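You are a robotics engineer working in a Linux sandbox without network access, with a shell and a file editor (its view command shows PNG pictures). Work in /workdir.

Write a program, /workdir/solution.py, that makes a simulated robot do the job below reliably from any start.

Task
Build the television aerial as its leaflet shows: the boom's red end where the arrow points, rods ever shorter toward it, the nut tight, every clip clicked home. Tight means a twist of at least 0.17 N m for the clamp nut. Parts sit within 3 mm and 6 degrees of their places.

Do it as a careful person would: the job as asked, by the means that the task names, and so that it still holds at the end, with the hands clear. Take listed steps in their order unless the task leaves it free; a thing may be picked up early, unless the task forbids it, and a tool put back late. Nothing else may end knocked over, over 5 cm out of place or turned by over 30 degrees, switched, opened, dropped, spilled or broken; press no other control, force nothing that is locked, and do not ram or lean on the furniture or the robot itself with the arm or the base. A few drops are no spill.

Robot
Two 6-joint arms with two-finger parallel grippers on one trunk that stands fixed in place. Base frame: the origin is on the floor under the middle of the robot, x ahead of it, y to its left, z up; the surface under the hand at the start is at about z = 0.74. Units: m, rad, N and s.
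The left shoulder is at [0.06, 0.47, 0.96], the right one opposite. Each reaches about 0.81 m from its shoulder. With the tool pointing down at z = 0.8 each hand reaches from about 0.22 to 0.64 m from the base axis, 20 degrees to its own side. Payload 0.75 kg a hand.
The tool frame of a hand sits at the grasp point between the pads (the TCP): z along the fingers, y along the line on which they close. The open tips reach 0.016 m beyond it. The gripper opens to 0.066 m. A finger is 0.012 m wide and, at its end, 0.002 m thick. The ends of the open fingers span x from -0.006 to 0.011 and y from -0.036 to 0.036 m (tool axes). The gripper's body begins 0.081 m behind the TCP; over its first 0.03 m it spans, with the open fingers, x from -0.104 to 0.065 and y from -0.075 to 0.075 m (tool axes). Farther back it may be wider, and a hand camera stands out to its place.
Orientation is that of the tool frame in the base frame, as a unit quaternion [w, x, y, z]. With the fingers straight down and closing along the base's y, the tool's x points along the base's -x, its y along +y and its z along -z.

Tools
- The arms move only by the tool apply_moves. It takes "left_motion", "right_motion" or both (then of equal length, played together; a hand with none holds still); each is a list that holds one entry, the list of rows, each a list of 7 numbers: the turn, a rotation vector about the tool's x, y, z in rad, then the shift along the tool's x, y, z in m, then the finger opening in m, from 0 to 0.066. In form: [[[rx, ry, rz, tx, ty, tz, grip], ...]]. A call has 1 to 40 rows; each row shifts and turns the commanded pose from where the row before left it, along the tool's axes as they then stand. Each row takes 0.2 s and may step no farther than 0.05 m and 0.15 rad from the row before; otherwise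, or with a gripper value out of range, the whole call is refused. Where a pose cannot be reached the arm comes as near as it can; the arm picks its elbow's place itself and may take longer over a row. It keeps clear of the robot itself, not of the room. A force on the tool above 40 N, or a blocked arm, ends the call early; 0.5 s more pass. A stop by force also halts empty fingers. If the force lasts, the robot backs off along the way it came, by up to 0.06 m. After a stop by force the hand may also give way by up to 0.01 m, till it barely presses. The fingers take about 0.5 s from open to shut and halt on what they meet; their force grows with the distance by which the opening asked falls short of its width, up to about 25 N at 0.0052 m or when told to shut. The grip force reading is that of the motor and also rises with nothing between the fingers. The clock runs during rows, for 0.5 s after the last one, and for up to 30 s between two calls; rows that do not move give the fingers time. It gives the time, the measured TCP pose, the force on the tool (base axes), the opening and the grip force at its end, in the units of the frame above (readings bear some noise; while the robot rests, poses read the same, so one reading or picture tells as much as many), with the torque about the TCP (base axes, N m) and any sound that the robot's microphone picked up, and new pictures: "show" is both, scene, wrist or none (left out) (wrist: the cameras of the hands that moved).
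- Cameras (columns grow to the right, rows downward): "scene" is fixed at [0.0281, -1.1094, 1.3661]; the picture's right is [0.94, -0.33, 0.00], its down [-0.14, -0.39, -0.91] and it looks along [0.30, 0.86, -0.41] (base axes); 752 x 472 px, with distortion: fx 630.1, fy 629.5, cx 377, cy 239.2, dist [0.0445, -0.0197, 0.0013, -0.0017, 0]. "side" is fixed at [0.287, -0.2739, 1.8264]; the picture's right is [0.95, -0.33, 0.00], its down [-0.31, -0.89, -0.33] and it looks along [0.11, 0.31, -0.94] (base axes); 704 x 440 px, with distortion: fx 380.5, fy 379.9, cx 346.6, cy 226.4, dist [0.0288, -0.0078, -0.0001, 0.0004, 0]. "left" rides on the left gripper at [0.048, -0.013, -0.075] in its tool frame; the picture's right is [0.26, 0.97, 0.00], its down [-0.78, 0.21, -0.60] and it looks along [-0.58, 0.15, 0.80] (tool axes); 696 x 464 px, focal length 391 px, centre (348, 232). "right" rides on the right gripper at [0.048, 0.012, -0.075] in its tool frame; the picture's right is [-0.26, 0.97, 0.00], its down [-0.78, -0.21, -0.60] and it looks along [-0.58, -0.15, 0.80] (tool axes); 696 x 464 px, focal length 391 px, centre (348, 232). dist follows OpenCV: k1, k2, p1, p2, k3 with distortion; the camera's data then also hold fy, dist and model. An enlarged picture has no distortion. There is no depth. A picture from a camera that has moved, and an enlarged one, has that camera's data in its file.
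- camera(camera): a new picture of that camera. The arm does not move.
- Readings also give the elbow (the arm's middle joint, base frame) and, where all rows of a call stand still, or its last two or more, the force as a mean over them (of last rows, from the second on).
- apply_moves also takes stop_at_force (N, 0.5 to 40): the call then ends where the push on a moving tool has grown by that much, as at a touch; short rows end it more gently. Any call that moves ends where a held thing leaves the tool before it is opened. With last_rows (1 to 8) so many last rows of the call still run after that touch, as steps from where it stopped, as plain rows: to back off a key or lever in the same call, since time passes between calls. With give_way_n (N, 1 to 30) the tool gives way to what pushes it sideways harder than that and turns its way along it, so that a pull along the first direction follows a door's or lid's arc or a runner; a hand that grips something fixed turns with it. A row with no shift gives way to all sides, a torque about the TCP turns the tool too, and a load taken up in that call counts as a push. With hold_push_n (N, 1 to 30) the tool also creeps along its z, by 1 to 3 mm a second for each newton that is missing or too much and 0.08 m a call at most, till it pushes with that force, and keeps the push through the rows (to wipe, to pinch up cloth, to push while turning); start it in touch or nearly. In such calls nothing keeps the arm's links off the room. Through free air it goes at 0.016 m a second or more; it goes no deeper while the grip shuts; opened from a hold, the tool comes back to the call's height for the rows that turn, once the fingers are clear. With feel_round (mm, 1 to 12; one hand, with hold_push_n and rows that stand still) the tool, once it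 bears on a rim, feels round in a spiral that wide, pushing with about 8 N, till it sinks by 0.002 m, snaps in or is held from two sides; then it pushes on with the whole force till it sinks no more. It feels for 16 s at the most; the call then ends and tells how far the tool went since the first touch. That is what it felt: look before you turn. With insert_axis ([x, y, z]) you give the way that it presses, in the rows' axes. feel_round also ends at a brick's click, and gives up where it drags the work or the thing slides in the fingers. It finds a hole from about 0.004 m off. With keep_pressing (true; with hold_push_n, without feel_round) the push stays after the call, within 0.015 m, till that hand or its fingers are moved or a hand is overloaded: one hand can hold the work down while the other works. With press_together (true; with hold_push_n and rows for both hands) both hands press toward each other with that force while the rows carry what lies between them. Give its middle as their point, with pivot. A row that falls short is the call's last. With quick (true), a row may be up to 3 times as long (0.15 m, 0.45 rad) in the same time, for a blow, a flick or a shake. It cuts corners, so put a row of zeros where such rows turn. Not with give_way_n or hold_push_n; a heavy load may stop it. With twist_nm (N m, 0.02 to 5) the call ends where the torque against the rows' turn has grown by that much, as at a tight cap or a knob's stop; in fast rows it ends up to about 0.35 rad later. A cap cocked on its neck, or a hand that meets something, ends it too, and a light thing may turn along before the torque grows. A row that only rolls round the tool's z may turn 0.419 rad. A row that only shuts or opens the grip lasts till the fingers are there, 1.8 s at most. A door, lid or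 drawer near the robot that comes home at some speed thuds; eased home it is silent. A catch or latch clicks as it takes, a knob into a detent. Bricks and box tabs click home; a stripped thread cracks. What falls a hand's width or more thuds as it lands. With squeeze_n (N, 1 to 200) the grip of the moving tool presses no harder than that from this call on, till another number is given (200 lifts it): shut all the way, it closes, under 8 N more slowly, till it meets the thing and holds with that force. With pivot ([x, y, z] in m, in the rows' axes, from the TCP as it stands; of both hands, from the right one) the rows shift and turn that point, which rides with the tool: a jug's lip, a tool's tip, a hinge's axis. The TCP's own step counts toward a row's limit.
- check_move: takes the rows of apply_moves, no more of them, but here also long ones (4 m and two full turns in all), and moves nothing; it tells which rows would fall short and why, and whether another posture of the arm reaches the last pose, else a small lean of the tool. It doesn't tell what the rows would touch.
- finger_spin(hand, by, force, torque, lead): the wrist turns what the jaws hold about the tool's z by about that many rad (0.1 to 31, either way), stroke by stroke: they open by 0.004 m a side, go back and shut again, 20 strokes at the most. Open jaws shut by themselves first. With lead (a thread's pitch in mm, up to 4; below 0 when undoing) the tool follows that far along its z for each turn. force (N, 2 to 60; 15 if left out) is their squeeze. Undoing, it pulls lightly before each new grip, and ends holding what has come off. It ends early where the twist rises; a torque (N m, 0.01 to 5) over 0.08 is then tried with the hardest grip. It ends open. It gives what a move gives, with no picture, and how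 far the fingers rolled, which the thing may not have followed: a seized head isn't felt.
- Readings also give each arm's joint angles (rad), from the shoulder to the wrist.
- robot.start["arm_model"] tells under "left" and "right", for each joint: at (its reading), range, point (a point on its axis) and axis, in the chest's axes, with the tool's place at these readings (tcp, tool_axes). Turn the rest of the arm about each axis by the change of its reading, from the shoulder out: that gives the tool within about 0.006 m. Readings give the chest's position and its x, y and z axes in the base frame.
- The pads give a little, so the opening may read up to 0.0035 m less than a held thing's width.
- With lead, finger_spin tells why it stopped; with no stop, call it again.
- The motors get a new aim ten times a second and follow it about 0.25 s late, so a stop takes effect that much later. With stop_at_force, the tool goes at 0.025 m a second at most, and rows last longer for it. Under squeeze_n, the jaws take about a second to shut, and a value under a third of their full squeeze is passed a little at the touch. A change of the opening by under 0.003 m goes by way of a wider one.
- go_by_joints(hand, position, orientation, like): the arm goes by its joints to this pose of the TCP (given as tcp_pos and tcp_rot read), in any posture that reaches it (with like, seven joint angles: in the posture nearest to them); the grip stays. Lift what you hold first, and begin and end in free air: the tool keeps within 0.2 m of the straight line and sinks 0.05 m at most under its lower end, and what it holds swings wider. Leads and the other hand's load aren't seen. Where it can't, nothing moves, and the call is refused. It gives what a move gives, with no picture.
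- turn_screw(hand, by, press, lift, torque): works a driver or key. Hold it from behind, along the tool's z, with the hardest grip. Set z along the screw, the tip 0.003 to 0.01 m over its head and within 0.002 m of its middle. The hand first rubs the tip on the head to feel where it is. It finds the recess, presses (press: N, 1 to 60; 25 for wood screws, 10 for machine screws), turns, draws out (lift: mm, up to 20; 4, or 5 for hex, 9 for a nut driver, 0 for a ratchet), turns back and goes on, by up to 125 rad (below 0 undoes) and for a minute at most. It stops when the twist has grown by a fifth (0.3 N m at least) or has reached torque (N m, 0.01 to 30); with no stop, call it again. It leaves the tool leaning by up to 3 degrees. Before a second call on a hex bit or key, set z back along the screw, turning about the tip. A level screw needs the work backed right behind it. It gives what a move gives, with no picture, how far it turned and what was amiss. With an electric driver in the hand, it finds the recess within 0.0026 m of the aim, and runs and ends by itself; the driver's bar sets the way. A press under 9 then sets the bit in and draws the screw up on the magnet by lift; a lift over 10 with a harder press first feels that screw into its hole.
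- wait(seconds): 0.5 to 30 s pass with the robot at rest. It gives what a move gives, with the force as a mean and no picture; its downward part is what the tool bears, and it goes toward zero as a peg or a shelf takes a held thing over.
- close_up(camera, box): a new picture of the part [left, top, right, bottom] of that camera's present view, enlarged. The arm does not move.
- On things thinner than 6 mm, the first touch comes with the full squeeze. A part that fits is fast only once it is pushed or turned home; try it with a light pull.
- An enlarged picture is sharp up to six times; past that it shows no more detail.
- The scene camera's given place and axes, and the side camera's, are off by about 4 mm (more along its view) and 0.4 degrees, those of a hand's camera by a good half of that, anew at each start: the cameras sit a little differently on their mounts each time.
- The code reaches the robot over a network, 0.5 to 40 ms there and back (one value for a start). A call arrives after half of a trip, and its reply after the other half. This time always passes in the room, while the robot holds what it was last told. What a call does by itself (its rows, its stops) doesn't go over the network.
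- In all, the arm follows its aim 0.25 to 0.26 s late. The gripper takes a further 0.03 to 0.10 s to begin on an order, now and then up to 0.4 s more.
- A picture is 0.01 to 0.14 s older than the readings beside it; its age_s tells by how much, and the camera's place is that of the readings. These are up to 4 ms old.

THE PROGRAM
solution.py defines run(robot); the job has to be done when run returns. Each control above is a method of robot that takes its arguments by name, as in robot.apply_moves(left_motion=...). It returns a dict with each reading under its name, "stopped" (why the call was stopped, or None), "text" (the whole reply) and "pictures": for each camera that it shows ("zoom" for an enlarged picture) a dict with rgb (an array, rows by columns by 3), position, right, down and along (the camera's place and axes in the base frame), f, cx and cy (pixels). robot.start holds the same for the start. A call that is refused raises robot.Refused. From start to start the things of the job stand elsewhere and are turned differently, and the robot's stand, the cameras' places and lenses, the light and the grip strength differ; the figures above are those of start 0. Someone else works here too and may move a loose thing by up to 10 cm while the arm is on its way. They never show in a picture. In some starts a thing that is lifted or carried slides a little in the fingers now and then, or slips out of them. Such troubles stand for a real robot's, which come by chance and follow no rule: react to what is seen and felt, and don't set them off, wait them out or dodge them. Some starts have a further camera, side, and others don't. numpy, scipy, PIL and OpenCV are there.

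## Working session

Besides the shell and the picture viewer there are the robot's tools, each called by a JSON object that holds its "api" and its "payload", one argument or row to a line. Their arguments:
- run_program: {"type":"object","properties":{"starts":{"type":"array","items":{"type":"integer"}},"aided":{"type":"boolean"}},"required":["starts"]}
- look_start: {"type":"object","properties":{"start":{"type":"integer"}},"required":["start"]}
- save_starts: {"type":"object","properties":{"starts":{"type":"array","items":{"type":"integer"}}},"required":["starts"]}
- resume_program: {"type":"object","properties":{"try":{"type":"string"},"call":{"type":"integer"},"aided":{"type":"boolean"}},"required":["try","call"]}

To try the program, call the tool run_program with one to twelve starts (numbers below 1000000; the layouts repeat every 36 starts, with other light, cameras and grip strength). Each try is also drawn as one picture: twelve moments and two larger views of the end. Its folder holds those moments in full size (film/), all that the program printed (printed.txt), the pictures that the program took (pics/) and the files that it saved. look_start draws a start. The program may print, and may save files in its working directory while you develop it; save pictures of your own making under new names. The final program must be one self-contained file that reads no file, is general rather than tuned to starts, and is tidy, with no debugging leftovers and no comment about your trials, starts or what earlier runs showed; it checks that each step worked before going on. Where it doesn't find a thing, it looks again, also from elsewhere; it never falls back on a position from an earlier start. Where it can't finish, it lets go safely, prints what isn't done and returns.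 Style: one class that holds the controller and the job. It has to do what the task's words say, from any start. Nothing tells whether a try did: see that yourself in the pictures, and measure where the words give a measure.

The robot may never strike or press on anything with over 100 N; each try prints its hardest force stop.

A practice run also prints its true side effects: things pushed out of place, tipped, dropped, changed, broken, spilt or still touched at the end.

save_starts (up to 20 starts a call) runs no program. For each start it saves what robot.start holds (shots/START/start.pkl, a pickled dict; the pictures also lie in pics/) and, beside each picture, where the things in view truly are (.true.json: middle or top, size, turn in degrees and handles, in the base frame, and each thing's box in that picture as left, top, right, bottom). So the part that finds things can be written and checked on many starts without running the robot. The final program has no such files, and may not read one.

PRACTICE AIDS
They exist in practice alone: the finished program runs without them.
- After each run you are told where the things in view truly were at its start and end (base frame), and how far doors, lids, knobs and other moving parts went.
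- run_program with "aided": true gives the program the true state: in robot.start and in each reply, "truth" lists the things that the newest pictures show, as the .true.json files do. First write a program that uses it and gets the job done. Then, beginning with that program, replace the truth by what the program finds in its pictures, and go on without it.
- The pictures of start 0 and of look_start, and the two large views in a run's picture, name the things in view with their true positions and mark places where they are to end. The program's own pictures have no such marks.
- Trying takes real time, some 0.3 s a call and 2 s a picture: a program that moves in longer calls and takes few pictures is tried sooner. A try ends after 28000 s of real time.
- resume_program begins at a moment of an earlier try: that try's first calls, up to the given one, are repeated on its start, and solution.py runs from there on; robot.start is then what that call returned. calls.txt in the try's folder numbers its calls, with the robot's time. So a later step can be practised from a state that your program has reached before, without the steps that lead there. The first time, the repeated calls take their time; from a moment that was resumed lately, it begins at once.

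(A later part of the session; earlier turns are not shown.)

```bash
cd /workdir; wc -l src/*.py; cat src/40_motion.py src/50_survey.py
```

```text
   176 src/00_head.py
   156 src/05_shapes.py
    40 src/08_gripper.py
   230 src/10_parts.py
    26 src/30_class.py
   151 src/40_motion.py
   140 src/50_survey.py
   129 src/55_fit.py
   228 src/57_find.py
    84 src/58_search.py
   297 src/60_plan.py
   105 src/65_foot.py
   325 src/70_handle.py
   100 src/80_job.py
  2187 total

    # ------------------------------------------------------------ kinematics

    def read(self, reply):
        """Takes in the readings of a reply."""
        self.reply = reply
        for hand, arm in self.arms.items():
            joints = np.delete(reply[hand + "_joint angles"], 2) * JOINT_SIGNS[hand]
            miss = reply[hand + "_tcp_pos"] - arm.shoulder - chain(joints)[0][:3, 3]
            moves = jacobian(joints)[:3]
            arm.joints = joints + moves.T @ np.linalg.solve(moves @ moves.T + 0.2 * np.eye(3), miss)
            arm.width = reply[hand + "_width"]
            arm.tool = self.tool_pose(arm, arm.joints)
            if arm.held:
                self.put(arm.held, arm.tool @ arm.hold)
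        for self.sound in re.findall(r"\b(?:snap|pop)", " ".join(re.findall("heard.*", reply["text"]))):
            arm = min(self.arms.values(), key=lambda arm: arm.tool[2, 3])
            if self.sound == "snap":
                self.clicks = min(self.clicks + 1, len(self.clips()) + bool(arm.held and arm.held.fitting is None))
            else:
                self.clicks, self.loose_place = self.clicks - 1, arm.tool[:3, 3]

    @staticmethod
    def joint_error(joints, calibration):
        return calibration[:6] + np.r_[0, calibration[12:], 0] * gravity_load(joints)

    def tool_pose(self, arm, joints, calibration=None):
        """Where the tool truly is at these joint readings."""
        calibration = arm.calibration if calibration is None else calibration
        return shifted(chain(joints + self.joint_error(joints, calibration))[0], arm.shoulder)

    @staticmethod
    def camera_mount(arm, calibration=None):
        return nudged(np.eye(4), (arm.calibration if calibration is None else calibration)[6:12]) @ arm.mount

    @staticmethod
    def within_reach(arm, tool):
        """The pose, drawn level toward the shoulder as far as the arm needs."""
        wrist = tool[:3, 3] - tool[:3, 2] * WRIST - arm.shoulder
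        excess = max(np.hypot(*wrist[:2]) - np.sqrt(REACH ** 2 - wrist[2] ** 2), 0)
        return shifted(tool, -excess * unit(wrist * [1, 1, 0]))

    def joints_for(self, arm, tool):
        """The joint readings at which the tool truly has this pose, or comes nearest to it."""
        joints = solve_joints(self.within_reach(arm, tool)[:3, 3] - arm.shoulder, tool[:3, :3])
        joints -= self.joint_error(joints - arm.calibration[:6], arm.calibration)
        return np.clip(wrap(joints), JOINT_LOW, JOINT_HIGH)

    # ---------------------------------------------------------------- motion

    def trace(self, arm, goals, pace=0.042):
        """Joint angles, one set a row, along straight lines through the goal poses."""
        path = [arm.joints]
        for goal in goals:
            first, last = path[-1], self.joints_for(arm, goal)
            origin, end = self.tool_pose(arm, first), self.tool_pose(arm, last)
            shift = end[:3, 3] - origin[:3, 3]
            between = [chain(first + share * (last - first))[0] for share in np.linspace(0, 1, 5)]
            angle = sum(np.linalg.norm(difference(a, b)[3:]) for a, b in zip(between, between[1:]))
            count = int(np.ceil(max(np.linalg.norm(shift) / pace, angle / min(0.135, 5 * pace), 1)))
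            shares = list(np.arange(1, count + 1) / count)
            if goal is goals[-1] and max(np.linalg.norm(shift), angle / 5) / count > 0.012:
                shares.insert(-1, 1 - 0.2 / count)
            for share in shares:
                blend = first + share * (last - first)
                joints = self.joints_for(arm, frame(origin[:3, 3] + share * shift, self.tool_pose(arm, blend)[:3, :3]))
                joints[5] = np.clip(blend[5] + wrap(joints[5] - blend[5]), JOINT_LOW[5], JOINT_HIGH[5])
                path.append(joints)
        return path[1:]

    @staticmethod
    def rows_for(arm, path, rest):
        """Rows that lead each motor's aim by its dead band; the last goal, its lead, and each joint's last stroke.

        To rest, the aims end in the middle of the dead band, where the joints do not creep."""
        joints, slack = arm.joints, arm.slack
        pose, strokes, aims, rows = chain(joints + slack)[0], np.zeros(6), [], []
        for goal in path:
            change = np.where(np.abs(goal - joints) > 0.0004, goal - joints, 0)
            strokes = np.where(change * strokes < 0, 0, strokes) + change
            slack = np.where(change == 0, slack, np.where(change < 0, *dead_band(goal)))
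            if not aims and np.abs(slack - arm.slack).max() > 0.008:
                aims.append(joints + slack)
            joints = joints + change
            aims.append(joints + slack)
        if rest:
            slack = dead_band(joints).mean(0)
            aims += [aims[-1], aims[-1], joints + slack]
        for aim in aims:
            step, pose = inverse(pose) @ chain(aim)[0], chain(aim)[0]
            rotation, shift = turn_vector(step), step[:3, 3]
            count = int(max(np.linalg.norm(shift) / 0.0495, np.linalg.norm(rotation) / 0.149)) + 1
            for index in range(count):
                local = turn(rotation * index / count).T @ shift / count
                rows.append([*map(float, rotation / count), *map(float, local), float(arm.opening)])
        return rows, joints, slack, strokes

    def follow(self, paths, touching=False, rest=False, show="none", **options):
        """Plays a joint path for each hand given."""
        plans = {hand: self.rows_for(self.arms[hand], path, rest) for hand, path in paths.items()}
        length = max(len(plan[0]) for plan in plans.values())
        for first in range(0, length, 40):
            motions = {}
            for hand, (rows, *_) in plans.items():
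                still = [[0.0] * 6 + [float(self.arms[hand].opening)]] * (length - len(rows))
                motions[hand + "_motion"] = [(rows + still)[first:first + 40]]
            self.read(self.robot.apply_moves(**motions, show=show if first + 40 >= length else "none", **options))
            if self.reply["stopped"]:
                break
        for hand, (_, goal, lead, strokes) in plans.items():
            arm = self.arms[hand]
            band, short = dead_band(arm.joints), goal - arm.joints
            arm.slack, arm.parked = lead + short, False
            if self.reply["stopped"]:
                arm.slack = band.mean(0)
            elif not (touching or rest and self.is_borne(arm)):
                has_moved = (strokes != 0) & (np.abs(strokes) - short * np.sign(strokes) > 0.001)
                arm.slack = np.where(has_moved, lead + np.clip(0.7 * short, -0.005, 0.005),
                                     np.clip(arm.slack, band[0] - 0.005, band[1] + 0.005))
        if self.reply["stopped"] and "twist_nm" not in options:
            raise RuntimeError(f"the arm was stopped: {self.reply['stopped']}")

    def move(self, arm, *goals, opening=None, pace=0.042, **options):
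        if opening is not None:
            arm.opening = min(opening, OPEN)
        self.follow({arm.hand: self.trace(arm, goals, pace)}, **options)

    def set_opening(self, arm, opening, rows=1, **options):
        arm.opening = min(opening, OPEN)
        self.follow({arm.hand: [arm.joints] * rows}, touching=True, **options)

    def relax(self, arm):
        """Stops pressing on whatever the tool touches."""
        self.follow({arm.hand: [arm.joints]}, touching=True, rest=True)

    def is_borne(self, arm):
        """Whether something bears the hand up, with the arm at rest."""
        return self.reply[arm.hand + "_ft_force"][2] > 4.5

    def settle(self, arm, goal):
        """Goes gently to a pose close by, again where the arm's scatter leaves it too far off, but not past a touch."""
        miss = np.zeros(3)
        for tolerance in np.linspace(0.0012, 0.0027, 6):
            self.move(arm, shifted(goal, np.clip(0.4 * miss, -MM, MM)), pace=0.008, rest=True)
            self.say('   settle', difference(goal, arm.tool) * 1e3, self.reply[arm.hand + '_ft_force'][2])  #DEV
            miss = (goal - arm.tool)[:3, 3]
            if self.is_borne(arm):
                self.relax(arm)
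                return
            if np.abs(miss).max() < tolerance:
                return

    # -------------------------------------------------- pictures, calibration

    def view_of(self, arm, picture):
        """A picture, with what is needed to project into it."""
        view = Record(arm=arm, joints=arm.joints, width=arm.width, f=picture["f"],
                      rgb=np.ascontiguousarray(picture["rgb"], np.uint8),
                      centre=np.array([picture["cx"], picture["cy"]]) - 0.5,
                      size=np.array(picture["rgb"].shape[1::-1]), cache={})
        self.locate(view)
        return view

    def locate(self, view):
        view.tool = self.tool_pose(view.arm, view.joints)
        view.camera = view.tool @ self.camera_mount(view.arm)
        view.blockers = self.fingers(view.tool, view.width)

    def photograph(self, arm):
        return self.view_of(arm, self.robot.camera(camera=arm.hand)["pictures"][arm.hand])

    @staticmethod
    def project(view, points):
        local = (points - view.camera[:3, 3]) @ view.camera[:3, :3]
        return local[..., :2] / np.maximum(local[..., 2:], 0.005) * view.f + view.centre

    @staticmethod
    def cast(view, pixels, height):
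        """Where the rays through these pixels are at a height."""
        pixels = (np.asarray(pixels, float) - view.centre) / view.f
        rays = np.concatenate([pixels, np.ones_like(pixels[..., :1])], -1) @ view.camera[:3, :3].T
        return view.camera[:3, 3] + rays * (height - view.camera[2, 3]) / np.minimum(rays[..., 2:], -0.05)

    def viewpoint(self, arm, target, distance, yaw, lean=0.0):
        """The tool pose that has the target in the open part of the picture."""
        axes = turn(Z * yaw) @ turn(-Y * lean) @ DOWN
        return frame(target - axes @ apply(arm.mount, [0, -0.12 * distance, distance]), axes)

    def survey(self, farther=0.0, turned=0.0):
        """Looks over the bench with both hands, from varied postures."""
        views = []
        for index in range(len(SURVEY)):
            paths = {}
            stations = SURVEY[index], SURVEY[index - len(SURVEY) // 2]
            for arm, (x, y, distance, yaw, lean) in zip(self.arms.values(), stations):
                target = np.array([x, arm.side * y, TABLE])
                goal = self.viewpoint(arm, target, distance + farther, -arm.side * (yaw + turned), lean)
                paths[arm.hand] = self.trace(arm, [goal])
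            self.follow(paths, show="wrist")
            views += [self.view_of(arm, self.reply["pictures"][hand]) for hand, arm in self.arms.items()]
        return views

    def features(self, view):
        """Features of a view, found in it as the bench would look from straight above."""
        scale, half = 0.0008, 400
        middle = self.cast(view, view.centre, TABLE)
        corners = np.float32([[-1, -1], [1, -1], [1, 1], [-1, 1]]) * 50
        on_bench = middle + np.c_[corners * [scale, -scale], np.zeros(4)]
        warp = cv2.getPerspectiveTransform(corners + half, np.float32(self.project(view, on_bench)))
        flat, free = (cv2.warpPerspective(image, warp, (2 * half, 2 * half), flags=cv2.WARP_INVERSE_MAP | 1)
                      for image in (cv2.cvtColor(view.rgb, cv2.COLOR_RGB2GRAY), self.free_mask(view)))
        points, codes = cv2.SIFT_create(1200, contrastThreshold=0.012).detectAndCompute(
            flat, cv2.erode(free, np.ones((15, 15))))
        if len(points) < 2:
            return None
        spots = np.array([point.pt for point in points]) - 0.25
        pixels = (cv2.perspectiveTransform(spots[None], warp)[0] - view.centre) / view.f
        return Record(codes=codes, rays=unit(np.c_[pixels, np.ones(len(pixels))]),
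                      places=middle[:2] + (spots - half) * [scale, -scale],
                      angles=np.radians([point.angle for point in points]),
                      sizes=np.array([point.size for point in points]))

    def match_features(self, views):
        """Pairs of views that show the same feature, with its ray in each."""
        found, pairs = [self.features(view) for view in views], []
        for i, a in enumerate(found):
            for j, b in enumerate(found[:i]):
                if a is None or b is None:
                    continue
                good = [(m.queryIdx, m.trainIdx) for m, n in cv2.BFMatcher().knnMatch(a.codes, b.codes, k=2)
                        if m.distance < 0.72 * n.distance]
                good = [(m, n) for m, n in good if np.linalg.norm(a.places[m] - b.places[n]) < 0.08
                        and abs(wrap(a.angles[m] - b.angles[n])) < 0.35 and a.sizes[m] < 12]
                if len(good) >= 5:
                    pairs += [(i, j, *a.rays[m], *b.rays[n]) for m, n in good[::len(good) // 50 + 1]]
        return np.array(pairs)

    def calibrate_hand(self, arm, views):
        """Finds the camera's colour cast, and its place on the hand from the fingers that it shows."""
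        pixels = np.vstack([view.rgb[::6, ::6][self.free_mask(view)[::6, ::6] > 0] for view in views]) + 1.0
        hues = np.log(pixels / pixels.mean(1, keepdims=True))[(pixels.min(1) > 60) & (pixels.max(1) < 235)]
        cast = np.median(hues, axis=0)
        for spread in (0.1, 0.06, 0.04, 0.03, 0.03):
            cast = np.average(hues, 0, np.exp(-0.5 * ((hues - cast) ** 2).sum(1) / spread ** 2))
        arm.cast = np.exp(cast)
        for view in views:
            self.gain(view)
        blades = shape_of(*[finger_pieces(side, arm.width / MM)[0] for side in (-1, 1)])
        in_hand = [Record(**{**vars(view), "camera": arm.mount, "blockers": []}) for view in views]
        found = self.fit(blades, np.eye(4), in_hand, weight_of(0.002, 0.003), reaches=(36, 18, 8, 3), slack=np.zeros(6))
        arm.mount = inverse(found.pose) @ arm.mount
        self.say('hand', arm.hand, arm.cast * 100, difference(found.pose, np.eye(4)) * 1e3, found.score)  #DEV

    def calibrate(self, views):
        """Finds the joint zeros and camera mounts at which the views agree with each other."""
        for arm in self.arms.values():
            self.calibrate_hand(arm, [view for view in views if view.arm is arm])
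        pairs = self.match_features(views)
        if len(pairs) < 100:
            raise RuntimeError("the hand cameras show too little to calibrate the arms")
        first, second = pairs[:, 0].astype(int), pairs[:, 1].astype(int)
        spread = np.tile(CALIBRATION_SPREAD, 2)

        def misses(values):
            each = dict(zip(HANDS, (values * spread).reshape(2, -1)))
            cameras = np.array([self.tool_pose(view.arm, view.joints, each[view.arm.hand])
                                @ self.camera_mount(view.arm, each[view.arm.hand]) for view in views])
            a = np.einsum("nij,nj->ni", cameras[first, :3, :3], pairs[:, 2:5])
            b = np.einsum("nij,nj->ni", cameras[second, :3, :3], pairs[:, 5:8])
            here, there = cameras[first, :3, 3], cameras[second, :3, 3]
            across_a, across_b = np.cross(there - here, a), np.cross(there - here, b)
            skew = (across_a * b).sum(1) / np.sqrt((across_a ** 2 + across_b ** 2).sum(1) + 1e-9)
            gap = (here + a * (TABLE + 0.01 - here[:, 2:]) / a[:, 2:]
                   - there - b * (TABLE + 0.01 - there[:, 2:]) / b[:, 2:])
            return np.r_[skew * views[0].f, gap[:, 0], gap[:, 1]]

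        values = np.concatenate([arm.calibration for arm in self.arms.values()]) / spread
        for pixels, metres in ((12, 0.02), (5, 0.01), (2, 0.01), (1, 0.05), (0.6, 0.5)):
            now = misses(values)
            slopes = np.array([misses(values + 0.01 * step) - now for step in np.eye(len(values))]).T / 0.01
            scale = np.repeat([pixels, metres, metres], len(pairs))
            change = np.zeros(len(values))
            for _ in range(8):
                weighted = slopes.T / (scale ** 2 + (now + slopes @ change) ** 2) * 0.3
                change = -np.linalg.solve(weighted @ slopes + np.eye(len(values)), weighted @ now + values)
            values = values + change
        for arm, calibration in zip(self.arms.values(), (values * spread).reshape(2, -1)):
            arm.calibration = calibration
        for view in views:
            self.locate(view)
        self.say('calibrated', len(pairs), np.median(np.abs(misses(values)[:len(pairs)])))  #DEV
```

```bash
cd /workdir; cat src/70_handle.py
```

```text
    # -------------------------------------------------------------- handling

    def travel(self, arm, goal, opening=None, via=(), pace=0.042, **options):
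        """Goes up over everything, across, and down to the goal."""
        for other in self.arms.values():
            if other is not arm and not other.parked:
                self.park(other)
        self.cross(arm, goal, opening, via, pace, **options)

    def cross(self, arm, goal, opening=None, via=(), pace=0.042, **options):
        carried = self.family(arm.held) if arm.held else []
        points = np.vstack([np.zeros(3), *[apply(inverse(arm.tool) @ part.pose, part.shape.skin) for part in carried]])
        last = self.joints_for(arm, goal)
        tools = np.array([self.tool_pose(arm, joints) for joints in np.linspace(arm.joints, last, 9)])
        lowest = np.min([*lowest_of_hand(tools, OPEN), apply_each(tools, points)[..., 2].min(1)], 0)
        height = self.top(*carried) + (tools[:, 2, 3] - lowest).max() + 0.03
        goals = [shifted(pose, Z * max(height - pose[2, 3], 0)) for pose in (arm.tool, *via, goal)]
        self.move(arm, *goals, goal, opening=opening, pace=pace, **options)

    def carry(self, arm, goal):
        """Carries the held part to a pose. The boom is swung round over the middle of the bench."""
        tool, via = goal @ inverse(arm.hold), []
        if arm.held.name == "boom" and abs(wrap(heading(goal @ inverse(arm.held.pose)))) > 0.6:
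            via = [shifted(pose, X * (0.42 - pose[0, 3])) for pose in (arm.tool, tool)]
        self.travel(arm, tool, via=via, pace=0.03)

    def park(self, arm):
        self.cross(arm, frame([0.3, arm.side * 0.5, 1.02], DOWN))
        arm.parked = True

    def latest_view(self, arm):
        picture = self.reply["pictures"].get(arm.hand)
        return self.view_of(arm, picture) if picture else self.photograph(arm)

    def track(self, part, views, spread=0.003):
        """Measures a part anew, with all that is fitted to it, as it lies in the last of the views."""
        distance = np.linalg.norm(views[-1].camera[:3, 3] - part.pose[:3, 3])
        reach, lean = int(np.clip(2 * spread * views[-1].f / distance, 6, 24)), lean_of(part.pose)
        level = np.linalg.norm(lean) < 0.06
        weight = self.lying_weight(part, part.pose, [spread, spread, 0.002], 0.004 if level else 0.03, 0.06)
        found = self.fit(self.whole_shape(part), nudged(part.pose, np.r_[0, 0, 0, lean * level]), views, weight,
                         self.bodies(*self.family(part)), (reach, (reach + 3) // 2, 4, 3))
        self.note('track', part, found, difference(found.seen[-1], part.pose))  #DEV
        if found.met[-1] < 0.8 * part.landmark.score * (found.shown[-1] + 8):
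            part.lost = True
            raise RuntimeError(f"the {part.name} is not where it was")
        self.put(part, found.seen[-1])

    def measure_hold(self, arm, view):
        """Measures how the held part sits in the fingers: as it was gripped, unless it has plainly slid."""
        part, pad = arm.held, view.tool @ frame(arm.grip.pad)
        if arm.width < arm.grip.width - 0.005:
            raise RuntimeError(f"the {part.name} has slipped out of the fingers")

        def fit_from(pose, spread):
            weight = weight_at(weight_of([spread, 0.0004, spread], [0.01, 35 * spread, 0.01]), pad, pose)
            return self.fit(part.shape, pose, [view], weight, self.bodies(part), (12, 7, 4, 3), VIEW_SLACK / 10)

        found, slid = fit_from(view.tool @ arm.anchor, 0.0006), [fit_from(part.pose, 0.0016)]
        if max(found.score, slid[0].score) < max(part.landmark.score, 0.8 * arm.clarity):
            self.note('poor hold', part, found, np.zeros(1))  #DEV
            slid += [fit_from(pad @ frame((x, 0, z), turn(Y * angle)) @ inverse(pad) @ part.pose, 0.0016)
                     for x in (-0.004, 0, 0.004) for z in (0, 0.004) for angle in (-0.25, 0, 0.25)]
        best = max(slid, key=lambda found: found.score)
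        if best.score > 1.12 * found.score:
            self.say('   slid', part.name, found.score, best.score)  #DEV
            found, arm.anchor = best, inverse(view.tool) @ best.pose
        self.note('hold', part, found, difference(inverse(view.tool) @ found.pose, arm.hold))  #DEV
        if found.score < 0.7 * part.landmark.score:
            raise RuntimeError(f"the {part.name} is not in the fingers as it should be")
        arm.hold, arm.clarity = inverse(view.tool) @ found.pose, found.score
        self.put(part, found.pose)

    def grasp(self, part, plan):
        """Looks at a part from close by and grips it."""
        arm, grip = plan.arm, plan.grip
        self.travel(arm, part.pose @ grip.tool @ frame(-Z * HOVER), OPEN, show="wrist")
        views = [self.latest_view(arm)]
        self.track(part, views, 0.005)
        self.move(arm, part.pose @ grip.tool @ frame(-Z * 0.025), opening=plan.opening, pace=0.02, show="wrist")
        views.append(self.latest_view(arm))
        self.track(part, views, 0.002)
        part.spoiled.append(grip)
        self.settle(arm, part.pose @ grip.tool)
        self.set_opening(arm, 0, 2)
        self.say('gripped', part.name, arm.width * 1e3, grip.width * 1e3, self.reply[arm.hand + '_finger_force'])  #DEV
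        if not -0.004 < arm.width - grip.width < 0.003:
            self.release(arm, max(plan.opening, arm.width + 0.008))
            part.lost = True
            raise RuntimeError(f"the fingers did not close on the {part.name}")
        off = difference(inverse(arm.tool) @ part.pose @ grip.tool @ frame(grip.pad), frame(grip.pad))
        self.say('   off', off * 1e3)  #DEV
        arm.hold = nudged(frame(grip.pad), off * [1, 0, 1, 0, 1, 0]) @ inverse(grip.tool @ frame(grip.pad))
        arm.held, arm.grip, arm.anchor, arm.clarity = part, grip, arm.hold, 0.0
        if part.pose[2, 3] < self.table + 0.045 and part.fitting is None:
            part.source = part.pose

    def take(self, part, plan):
        arm = plan.arm
        self.grasp(part, plan)
        self.move(arm, shifted(arm.tool, 0.04 * Z), pace=0.015, show="wrist")
        self.measure_hold(arm, self.latest_view(arm))

    def release(self, arm, opening=None, push=0):
        """Opens the fingers and draws them back. A clip is let go under a light push, lest it be pulled out."""
        opening = opening or self.best_opening(arm.tool, arm.width + 0.001, self.bodies(*self.family(arm.held)))[1]
        if push:
            self.bear(arm, arm.tool, push, rows=1)
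        else:
            self.relax(arm)
        arm.held, tool = None, arm.tool
        self.set_opening(arm, opening)
        self.move(arm, tool @ frame(-Z * 0.03), pace=0.015)

    def step_back(self, arm):
        """Draws the open hand back until it has a good view of where it has been."""
        self.move(arm, arm.tool @ frame(-Z * 0.04), opening=OPEN, show="wrist")
        return self.latest_view(arm)

    def set_down(self, arm, goal, rest):
        """Carries the held part to a pose on the bench, lets go, and looks whether it has come to rest as meant."""
        part = arm.held
        self.carry(arm, shifted(goal, 0.02 * Z))
        self.move(arm, shifted(goal, 0.008 * Z) @ inverse(arm.hold), pace=0.008, show="wrist")
        self.measure_hold(arm, self.latest_view(arm))
        self.move(arm, shifted(goal, -0.0025 * Z) @ inverse(arm.hold), pace=0.004, touching=True)
        self.put(part, shifted(rest, (part.pose - goal)[:3, 3] * [1, 1, 0]))
        resting = part.pose
        self.release(arm)
        self.put(part, resting)
        self.track(part, [self.step_back(arm)], 0.005)

    def slide(self, foot, plan):
        """Draws the foot over the bench, bearing some of its weight."""
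        arm = plan.arm
        self.grasp(foot, plan)
        path = [pose @ inverse(arm.hold) for pose in glide(foot.pose, plan.goal[None])[0]]
        self.move(arm, *[shifted(tool, 0.008 * Z) for tool in path], pace=0.008)
        self.say('slid', difference(path[-1], arm.tool) * 1e3)  #DEV
        self.move(arm, nudged(path[-1], difference(path[-1], arm.tool) * [1, 1, 0, 0, 0, 1]), pace=0.004)
        self.say('slid', difference(path[-1], arm.tool) * 1e3)  #DEV
        self.leave_foot(arm)

    def leave_foot(self, arm):
        foot = arm.held
        self.release(arm)
        self.put(foot, frame([*foot.pose[:2, 3], foot.source[2, 3]], turn(Z * heading(foot.pose))))
        self.track(foot, [self.step_back(arm)], 0.005)

    # --------------------------------------------------------------- seating

    def sight(self, arm, fitting, views):
        """Looks how far the held part is from its seat, in the seat's axes."""
        part, view = arm.held, self.latest_view(arm)
        self.measure_hold(arm, view)
        self.track(self.parts["foot"], [*views[-1:], view], 0.002 if views else 0.004)
        views.append(view)
        miss = difference(inverse(self.parts[part.base].pose @ fitting) @ part.pose, np.eye(4))
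        self.say('sight', part.name, miss * 1e3)  #DEV
        return miss

    def over_seat(self, arm, fitting, height):
        """The tool pose that has the held part at a height over its seat."""
        return self.parts[arm.held.base].pose @ fitting @ frame(Z * height) @ inverse(arm.hold)

    def steer(self, arm, fitting, views):
        """Lets the held part down to hang over its seat, by sight. It only sinks, as the joints have play."""
        for height in arm.held.entry + np.array([0.01, 0.0075, 0.005]):
            self.move(arm, self.over_seat(arm, fitting, height), pace=0.008)
            miss = self.sight(arm, fitting, views)
            if np.hypot(*miss[:2]) < 0.0016 and np.linalg.norm(miss[3:]) < 0.03:
                return
        if np.hypot(*miss[:2]) > 0.005 or np.linalg.norm(miss[3:]) > 0.1:
            raise RuntimeError(f"the {arm.held.name} cannot be brought over its seat")

    def bear(self, arm, goal, force, rows=3):
        """Aims at a pose, and beyond it by what each joint gives under a downward push on the held part.

        Even a joint that is to stay is aimed afresh, which ends any push to the side."""
        joints = self.joints_for(arm, goal)
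        moves = jacobian(joints)
        push = -Z * force
        give = (push @ moves[:3] + np.cross(goal[:3, :3] @ arm.hold[:3, 3], push) @ moves[3:]) / STIFFNESS
        change = joints + give - arm.joints
        change = np.where(np.abs(change) < 0.0005, 0.0005 * np.sign(arm.slack), change)
        self.follow({arm.hand: [arm.joints + change * (row + 1) / rows for row in range(rows)]}, touching=True)

    def pushes(self, part):
        """Ever harder pushes on a part, short of tipping the foot."""
        lever = np.linalg.norm((part.pose - self.parts["foot"].pose)[:2, 3])
        return np.arange(2, min(part.push, TIPPING / max(lever, MM)) + 0.5, 2)

    def insert(self, arm, fitting, views, strays):
        """Lowers the held part into its seat and presses it home; says whether it got there.

        The aim allows for how far earlier landings strayed."""
        part = arm.held
        height = max(part.entry - (0.009 if part.push else 0.0045), 0.0005)
        self.steer(arm, fitting, views)
        bias = sum(strays, np.zeros(3)) / (len(strays) + 0.7)
        self.move(arm, self.over_seat(arm, fitting @ frame(-bias), height), pace=0.002, touching=True)
        if self.sound == "snap":
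            return True
        goal, miss = self.over_seat(arm, fitting, 0), self.sight(arm, fitting, views)
        strays.append(np.clip(miss[:3] + bias, -0.002, 0.002) * [1, 1, 0])
        has_entered = miss[2] < part.entry - 0.0025
        if np.hypot(*miss[:2]) > (0.003 if has_entered else 0.0013 if part.push else 0):
            return False
        if not part.push:
            self.move(arm, self.over_seat(arm, fitting, 0.005), pace=0.002, touching=True)
            return self.sight(arm, fitting, views)[2] < part.entry - 0.005
        if height > 0.001 and has_entered:
            self.move(arm, goal, pace=0.003, touching=True)
        for force in self.pushes(part):
            if self.sound != "snap":
                self.bear(arm, goal, force)
            if self.sound == "snap":
                return True
            miss = self.sight(arm, fitting, views)
            if miss[2] > part.entry - 0.0025 or (not part.clicks and miss[2] < 0.0015):
                break
        return not part.clicks and np.abs(miss[:3]).max() < 0.003

    def sits_home(self, part, views):
        """Whether the views show a part in its seat."""
        self.track(self.parts["foot"], views)
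        found = self.fit(part.shape, part.pose, views, weight_of(0.002, 0.03), self.bodies(part))
        miss = difference(inverse(part.pose) @ found.pose, np.eye(4))
        self.note('check', part, found, miss)  #DEV
        return (found.score > 0.75 * part.landmark.score and np.abs(miss[:3]).max() < 0.003
                and np.hypot(*miss[3:5]) < 0.09)

    def seat(self, part, plan):
        """Takes a part to its seat, and lets go of it only when it is in. A clip that has not snapped is noted."""
        arm, base, views, strays = plan.arm, self.parts[part.base], [], []
        fitting = inverse(base.pose) @ plan.goal
        self.take(part, plan)
        self.carry(arm, shifted(plan.goal, Z * (part.entry + 0.025)))
        self.sight(arm, fitting, views)
        self.sound = None
        while not self.insert(arm, fitting, views, strays):
            if len(strays) > 1 and np.linalg.norm((base.pose @ fitting - part.pose)[:3, 3]) < 0.003:
                self.loose_place = arm.tool[:3, 3]
                self.say('rests', part.name)  #DEV
                break
            self.move(arm, self.over_seat(arm, fitting, part.entry + 0.02), pace=0.008)
            if len(strays) == TRIES:
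                raise RuntimeError(f"the {part.name} does not go home")
        part.fitting = fitting
        self.release(arm, push=2 * part.clicks)
        self.put(base, base.pose)
        if not self.sits_home(part, [self.step_back(arm)]) and not (part.clicks and self.sound == "snap"):
            part.lost = True
            raise RuntimeError(f"the {part.name} does not sit in its place")

    def clips(self):
        return [part for part in self.parts.values() if part.clicks and part.fitting is not None]

    def press_clips(self):
        """Presses the clips home, from where one was left loose, until that one has snapped.

        If none does, the likeliest is to be taken out and fitted afresh."""
        clips = sorted(self.clips(), key=lambda part: np.linalg.norm(part.pose[:3, 3] + 0.02 * Z - self.loose_place))
        for part in [clips[0], *clips]:
            plan = self.plan_in_place(part) if self.clicks < len(clips) else None
            if plan:
                self.say('press', part.name, self.clicks, len(self.clips()))  #DEV
                self.grasp(part, plan)
                goal = plan.arm.tool
                for force in self.pushes(part):
                    if self.clicks < len(clips):
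                        self.bear(plan.arm, goal, force)
                self.release(plan.arm, push=2)
                self.track(self.parts["foot"], [self.step_back(plan.arm)])
        if self.clicks < len(clips):
            clips[0].fitting = None

    # ------------------------------------------------------- turning the nut

    def roll(self, arm, angle, **options):
        """Turns the hand about its own axis; gives the torque about that."""
        path = np.linspace(arm.joints, arm.joints + np.eye(6)[5] * angle, int(angle / 0.145) + 2)
        self.follow({arm.hand: path[1:]}, touching=True, **options)
        return -np.dot(self.reply[arm.hand + "_wrist_torque"], arm.tool[:3, 2])

    def over_nut(self, arm, roll):
        """The upright tool pose that grips the nut, with the wrist rolled to this angle."""
        joints = self.joints_for(arm, self.parts["nut"].pose @ frame(Z * (0.0075 + FINGER_END), DOWN))
        return self.tool_pose(arm, np.r_[joints[:5], roll])

    def tighten(self):
        """Screws the nut down, stroke by stroke, and then tightens it in small steps."""
        nut, foot, snug = self.parts["nut"], self.parts["foot"], False
        arm = min(self.arms.values(), key=lambda arm: np.linalg.norm(arm.shoulder - nut.pose[:3, 3]))
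        self.travel(arm, self.over_nut(arm, -STROKE / 2) @ frame(-Z * 0.03), 0.034, show="wrist")
        for _ in range(18):
            self.track(foot, [self.latest_view(arm)])
            self.settle(arm, self.over_nut(arm, -STROKE / 2))
            self.set_opening(arm, 0, 2)
            if not 0.016 < arm.width < 0.024:
                raise RuntimeError("the fingers did not close on the nut")
            begun = arm.joints[5]
            self.bear(arm, arm.tool, 4 if snug else 2)
            if snug:
                torques, snug = [], False
                while not self.tight and len(torques) < 24:
                    torques.append(self.roll(arm, 0.04))
                    self.tight = np.count_nonzero(np.greater(torques, TIGHT)) >= 4
                self.say('torques', np.array(torques) * 100)  #DEV
            else:
                torque = self.roll(arm, STROKE, twist_nm=0.12)
                snug = bool(self.reply["stopped"]) or torque > 0.15
                self.say('stroke', arm.joints[5] - begun, torque, snug, arm.width * 1e3)  #DEV
            height = max(nut.fitting[2, 3] - PITCH * (arm.joints[5] - begun) / (2 * np.pi), nut.seat[2, 3] - THREAD)
            nut.fitting = frame(Z * height)
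            self.relax(arm)
            self.set_opening(arm, 0.034)
            if self.tight:
                self.move(arm, arm.tool @ frame(-Z * 0.03), pace=0.015)
                nut.fitting = shifted(nut.seat, -THREAD * Z)
                nut.lost = not self.sits_home(nut, [self.step_back(arm)])
                return
            self.move(arm, self.over_nut(arm, -STROKE / 2) @ frame(-Z * 0.004), show="wrist")
        raise RuntimeError("the nut does not get tight")
```

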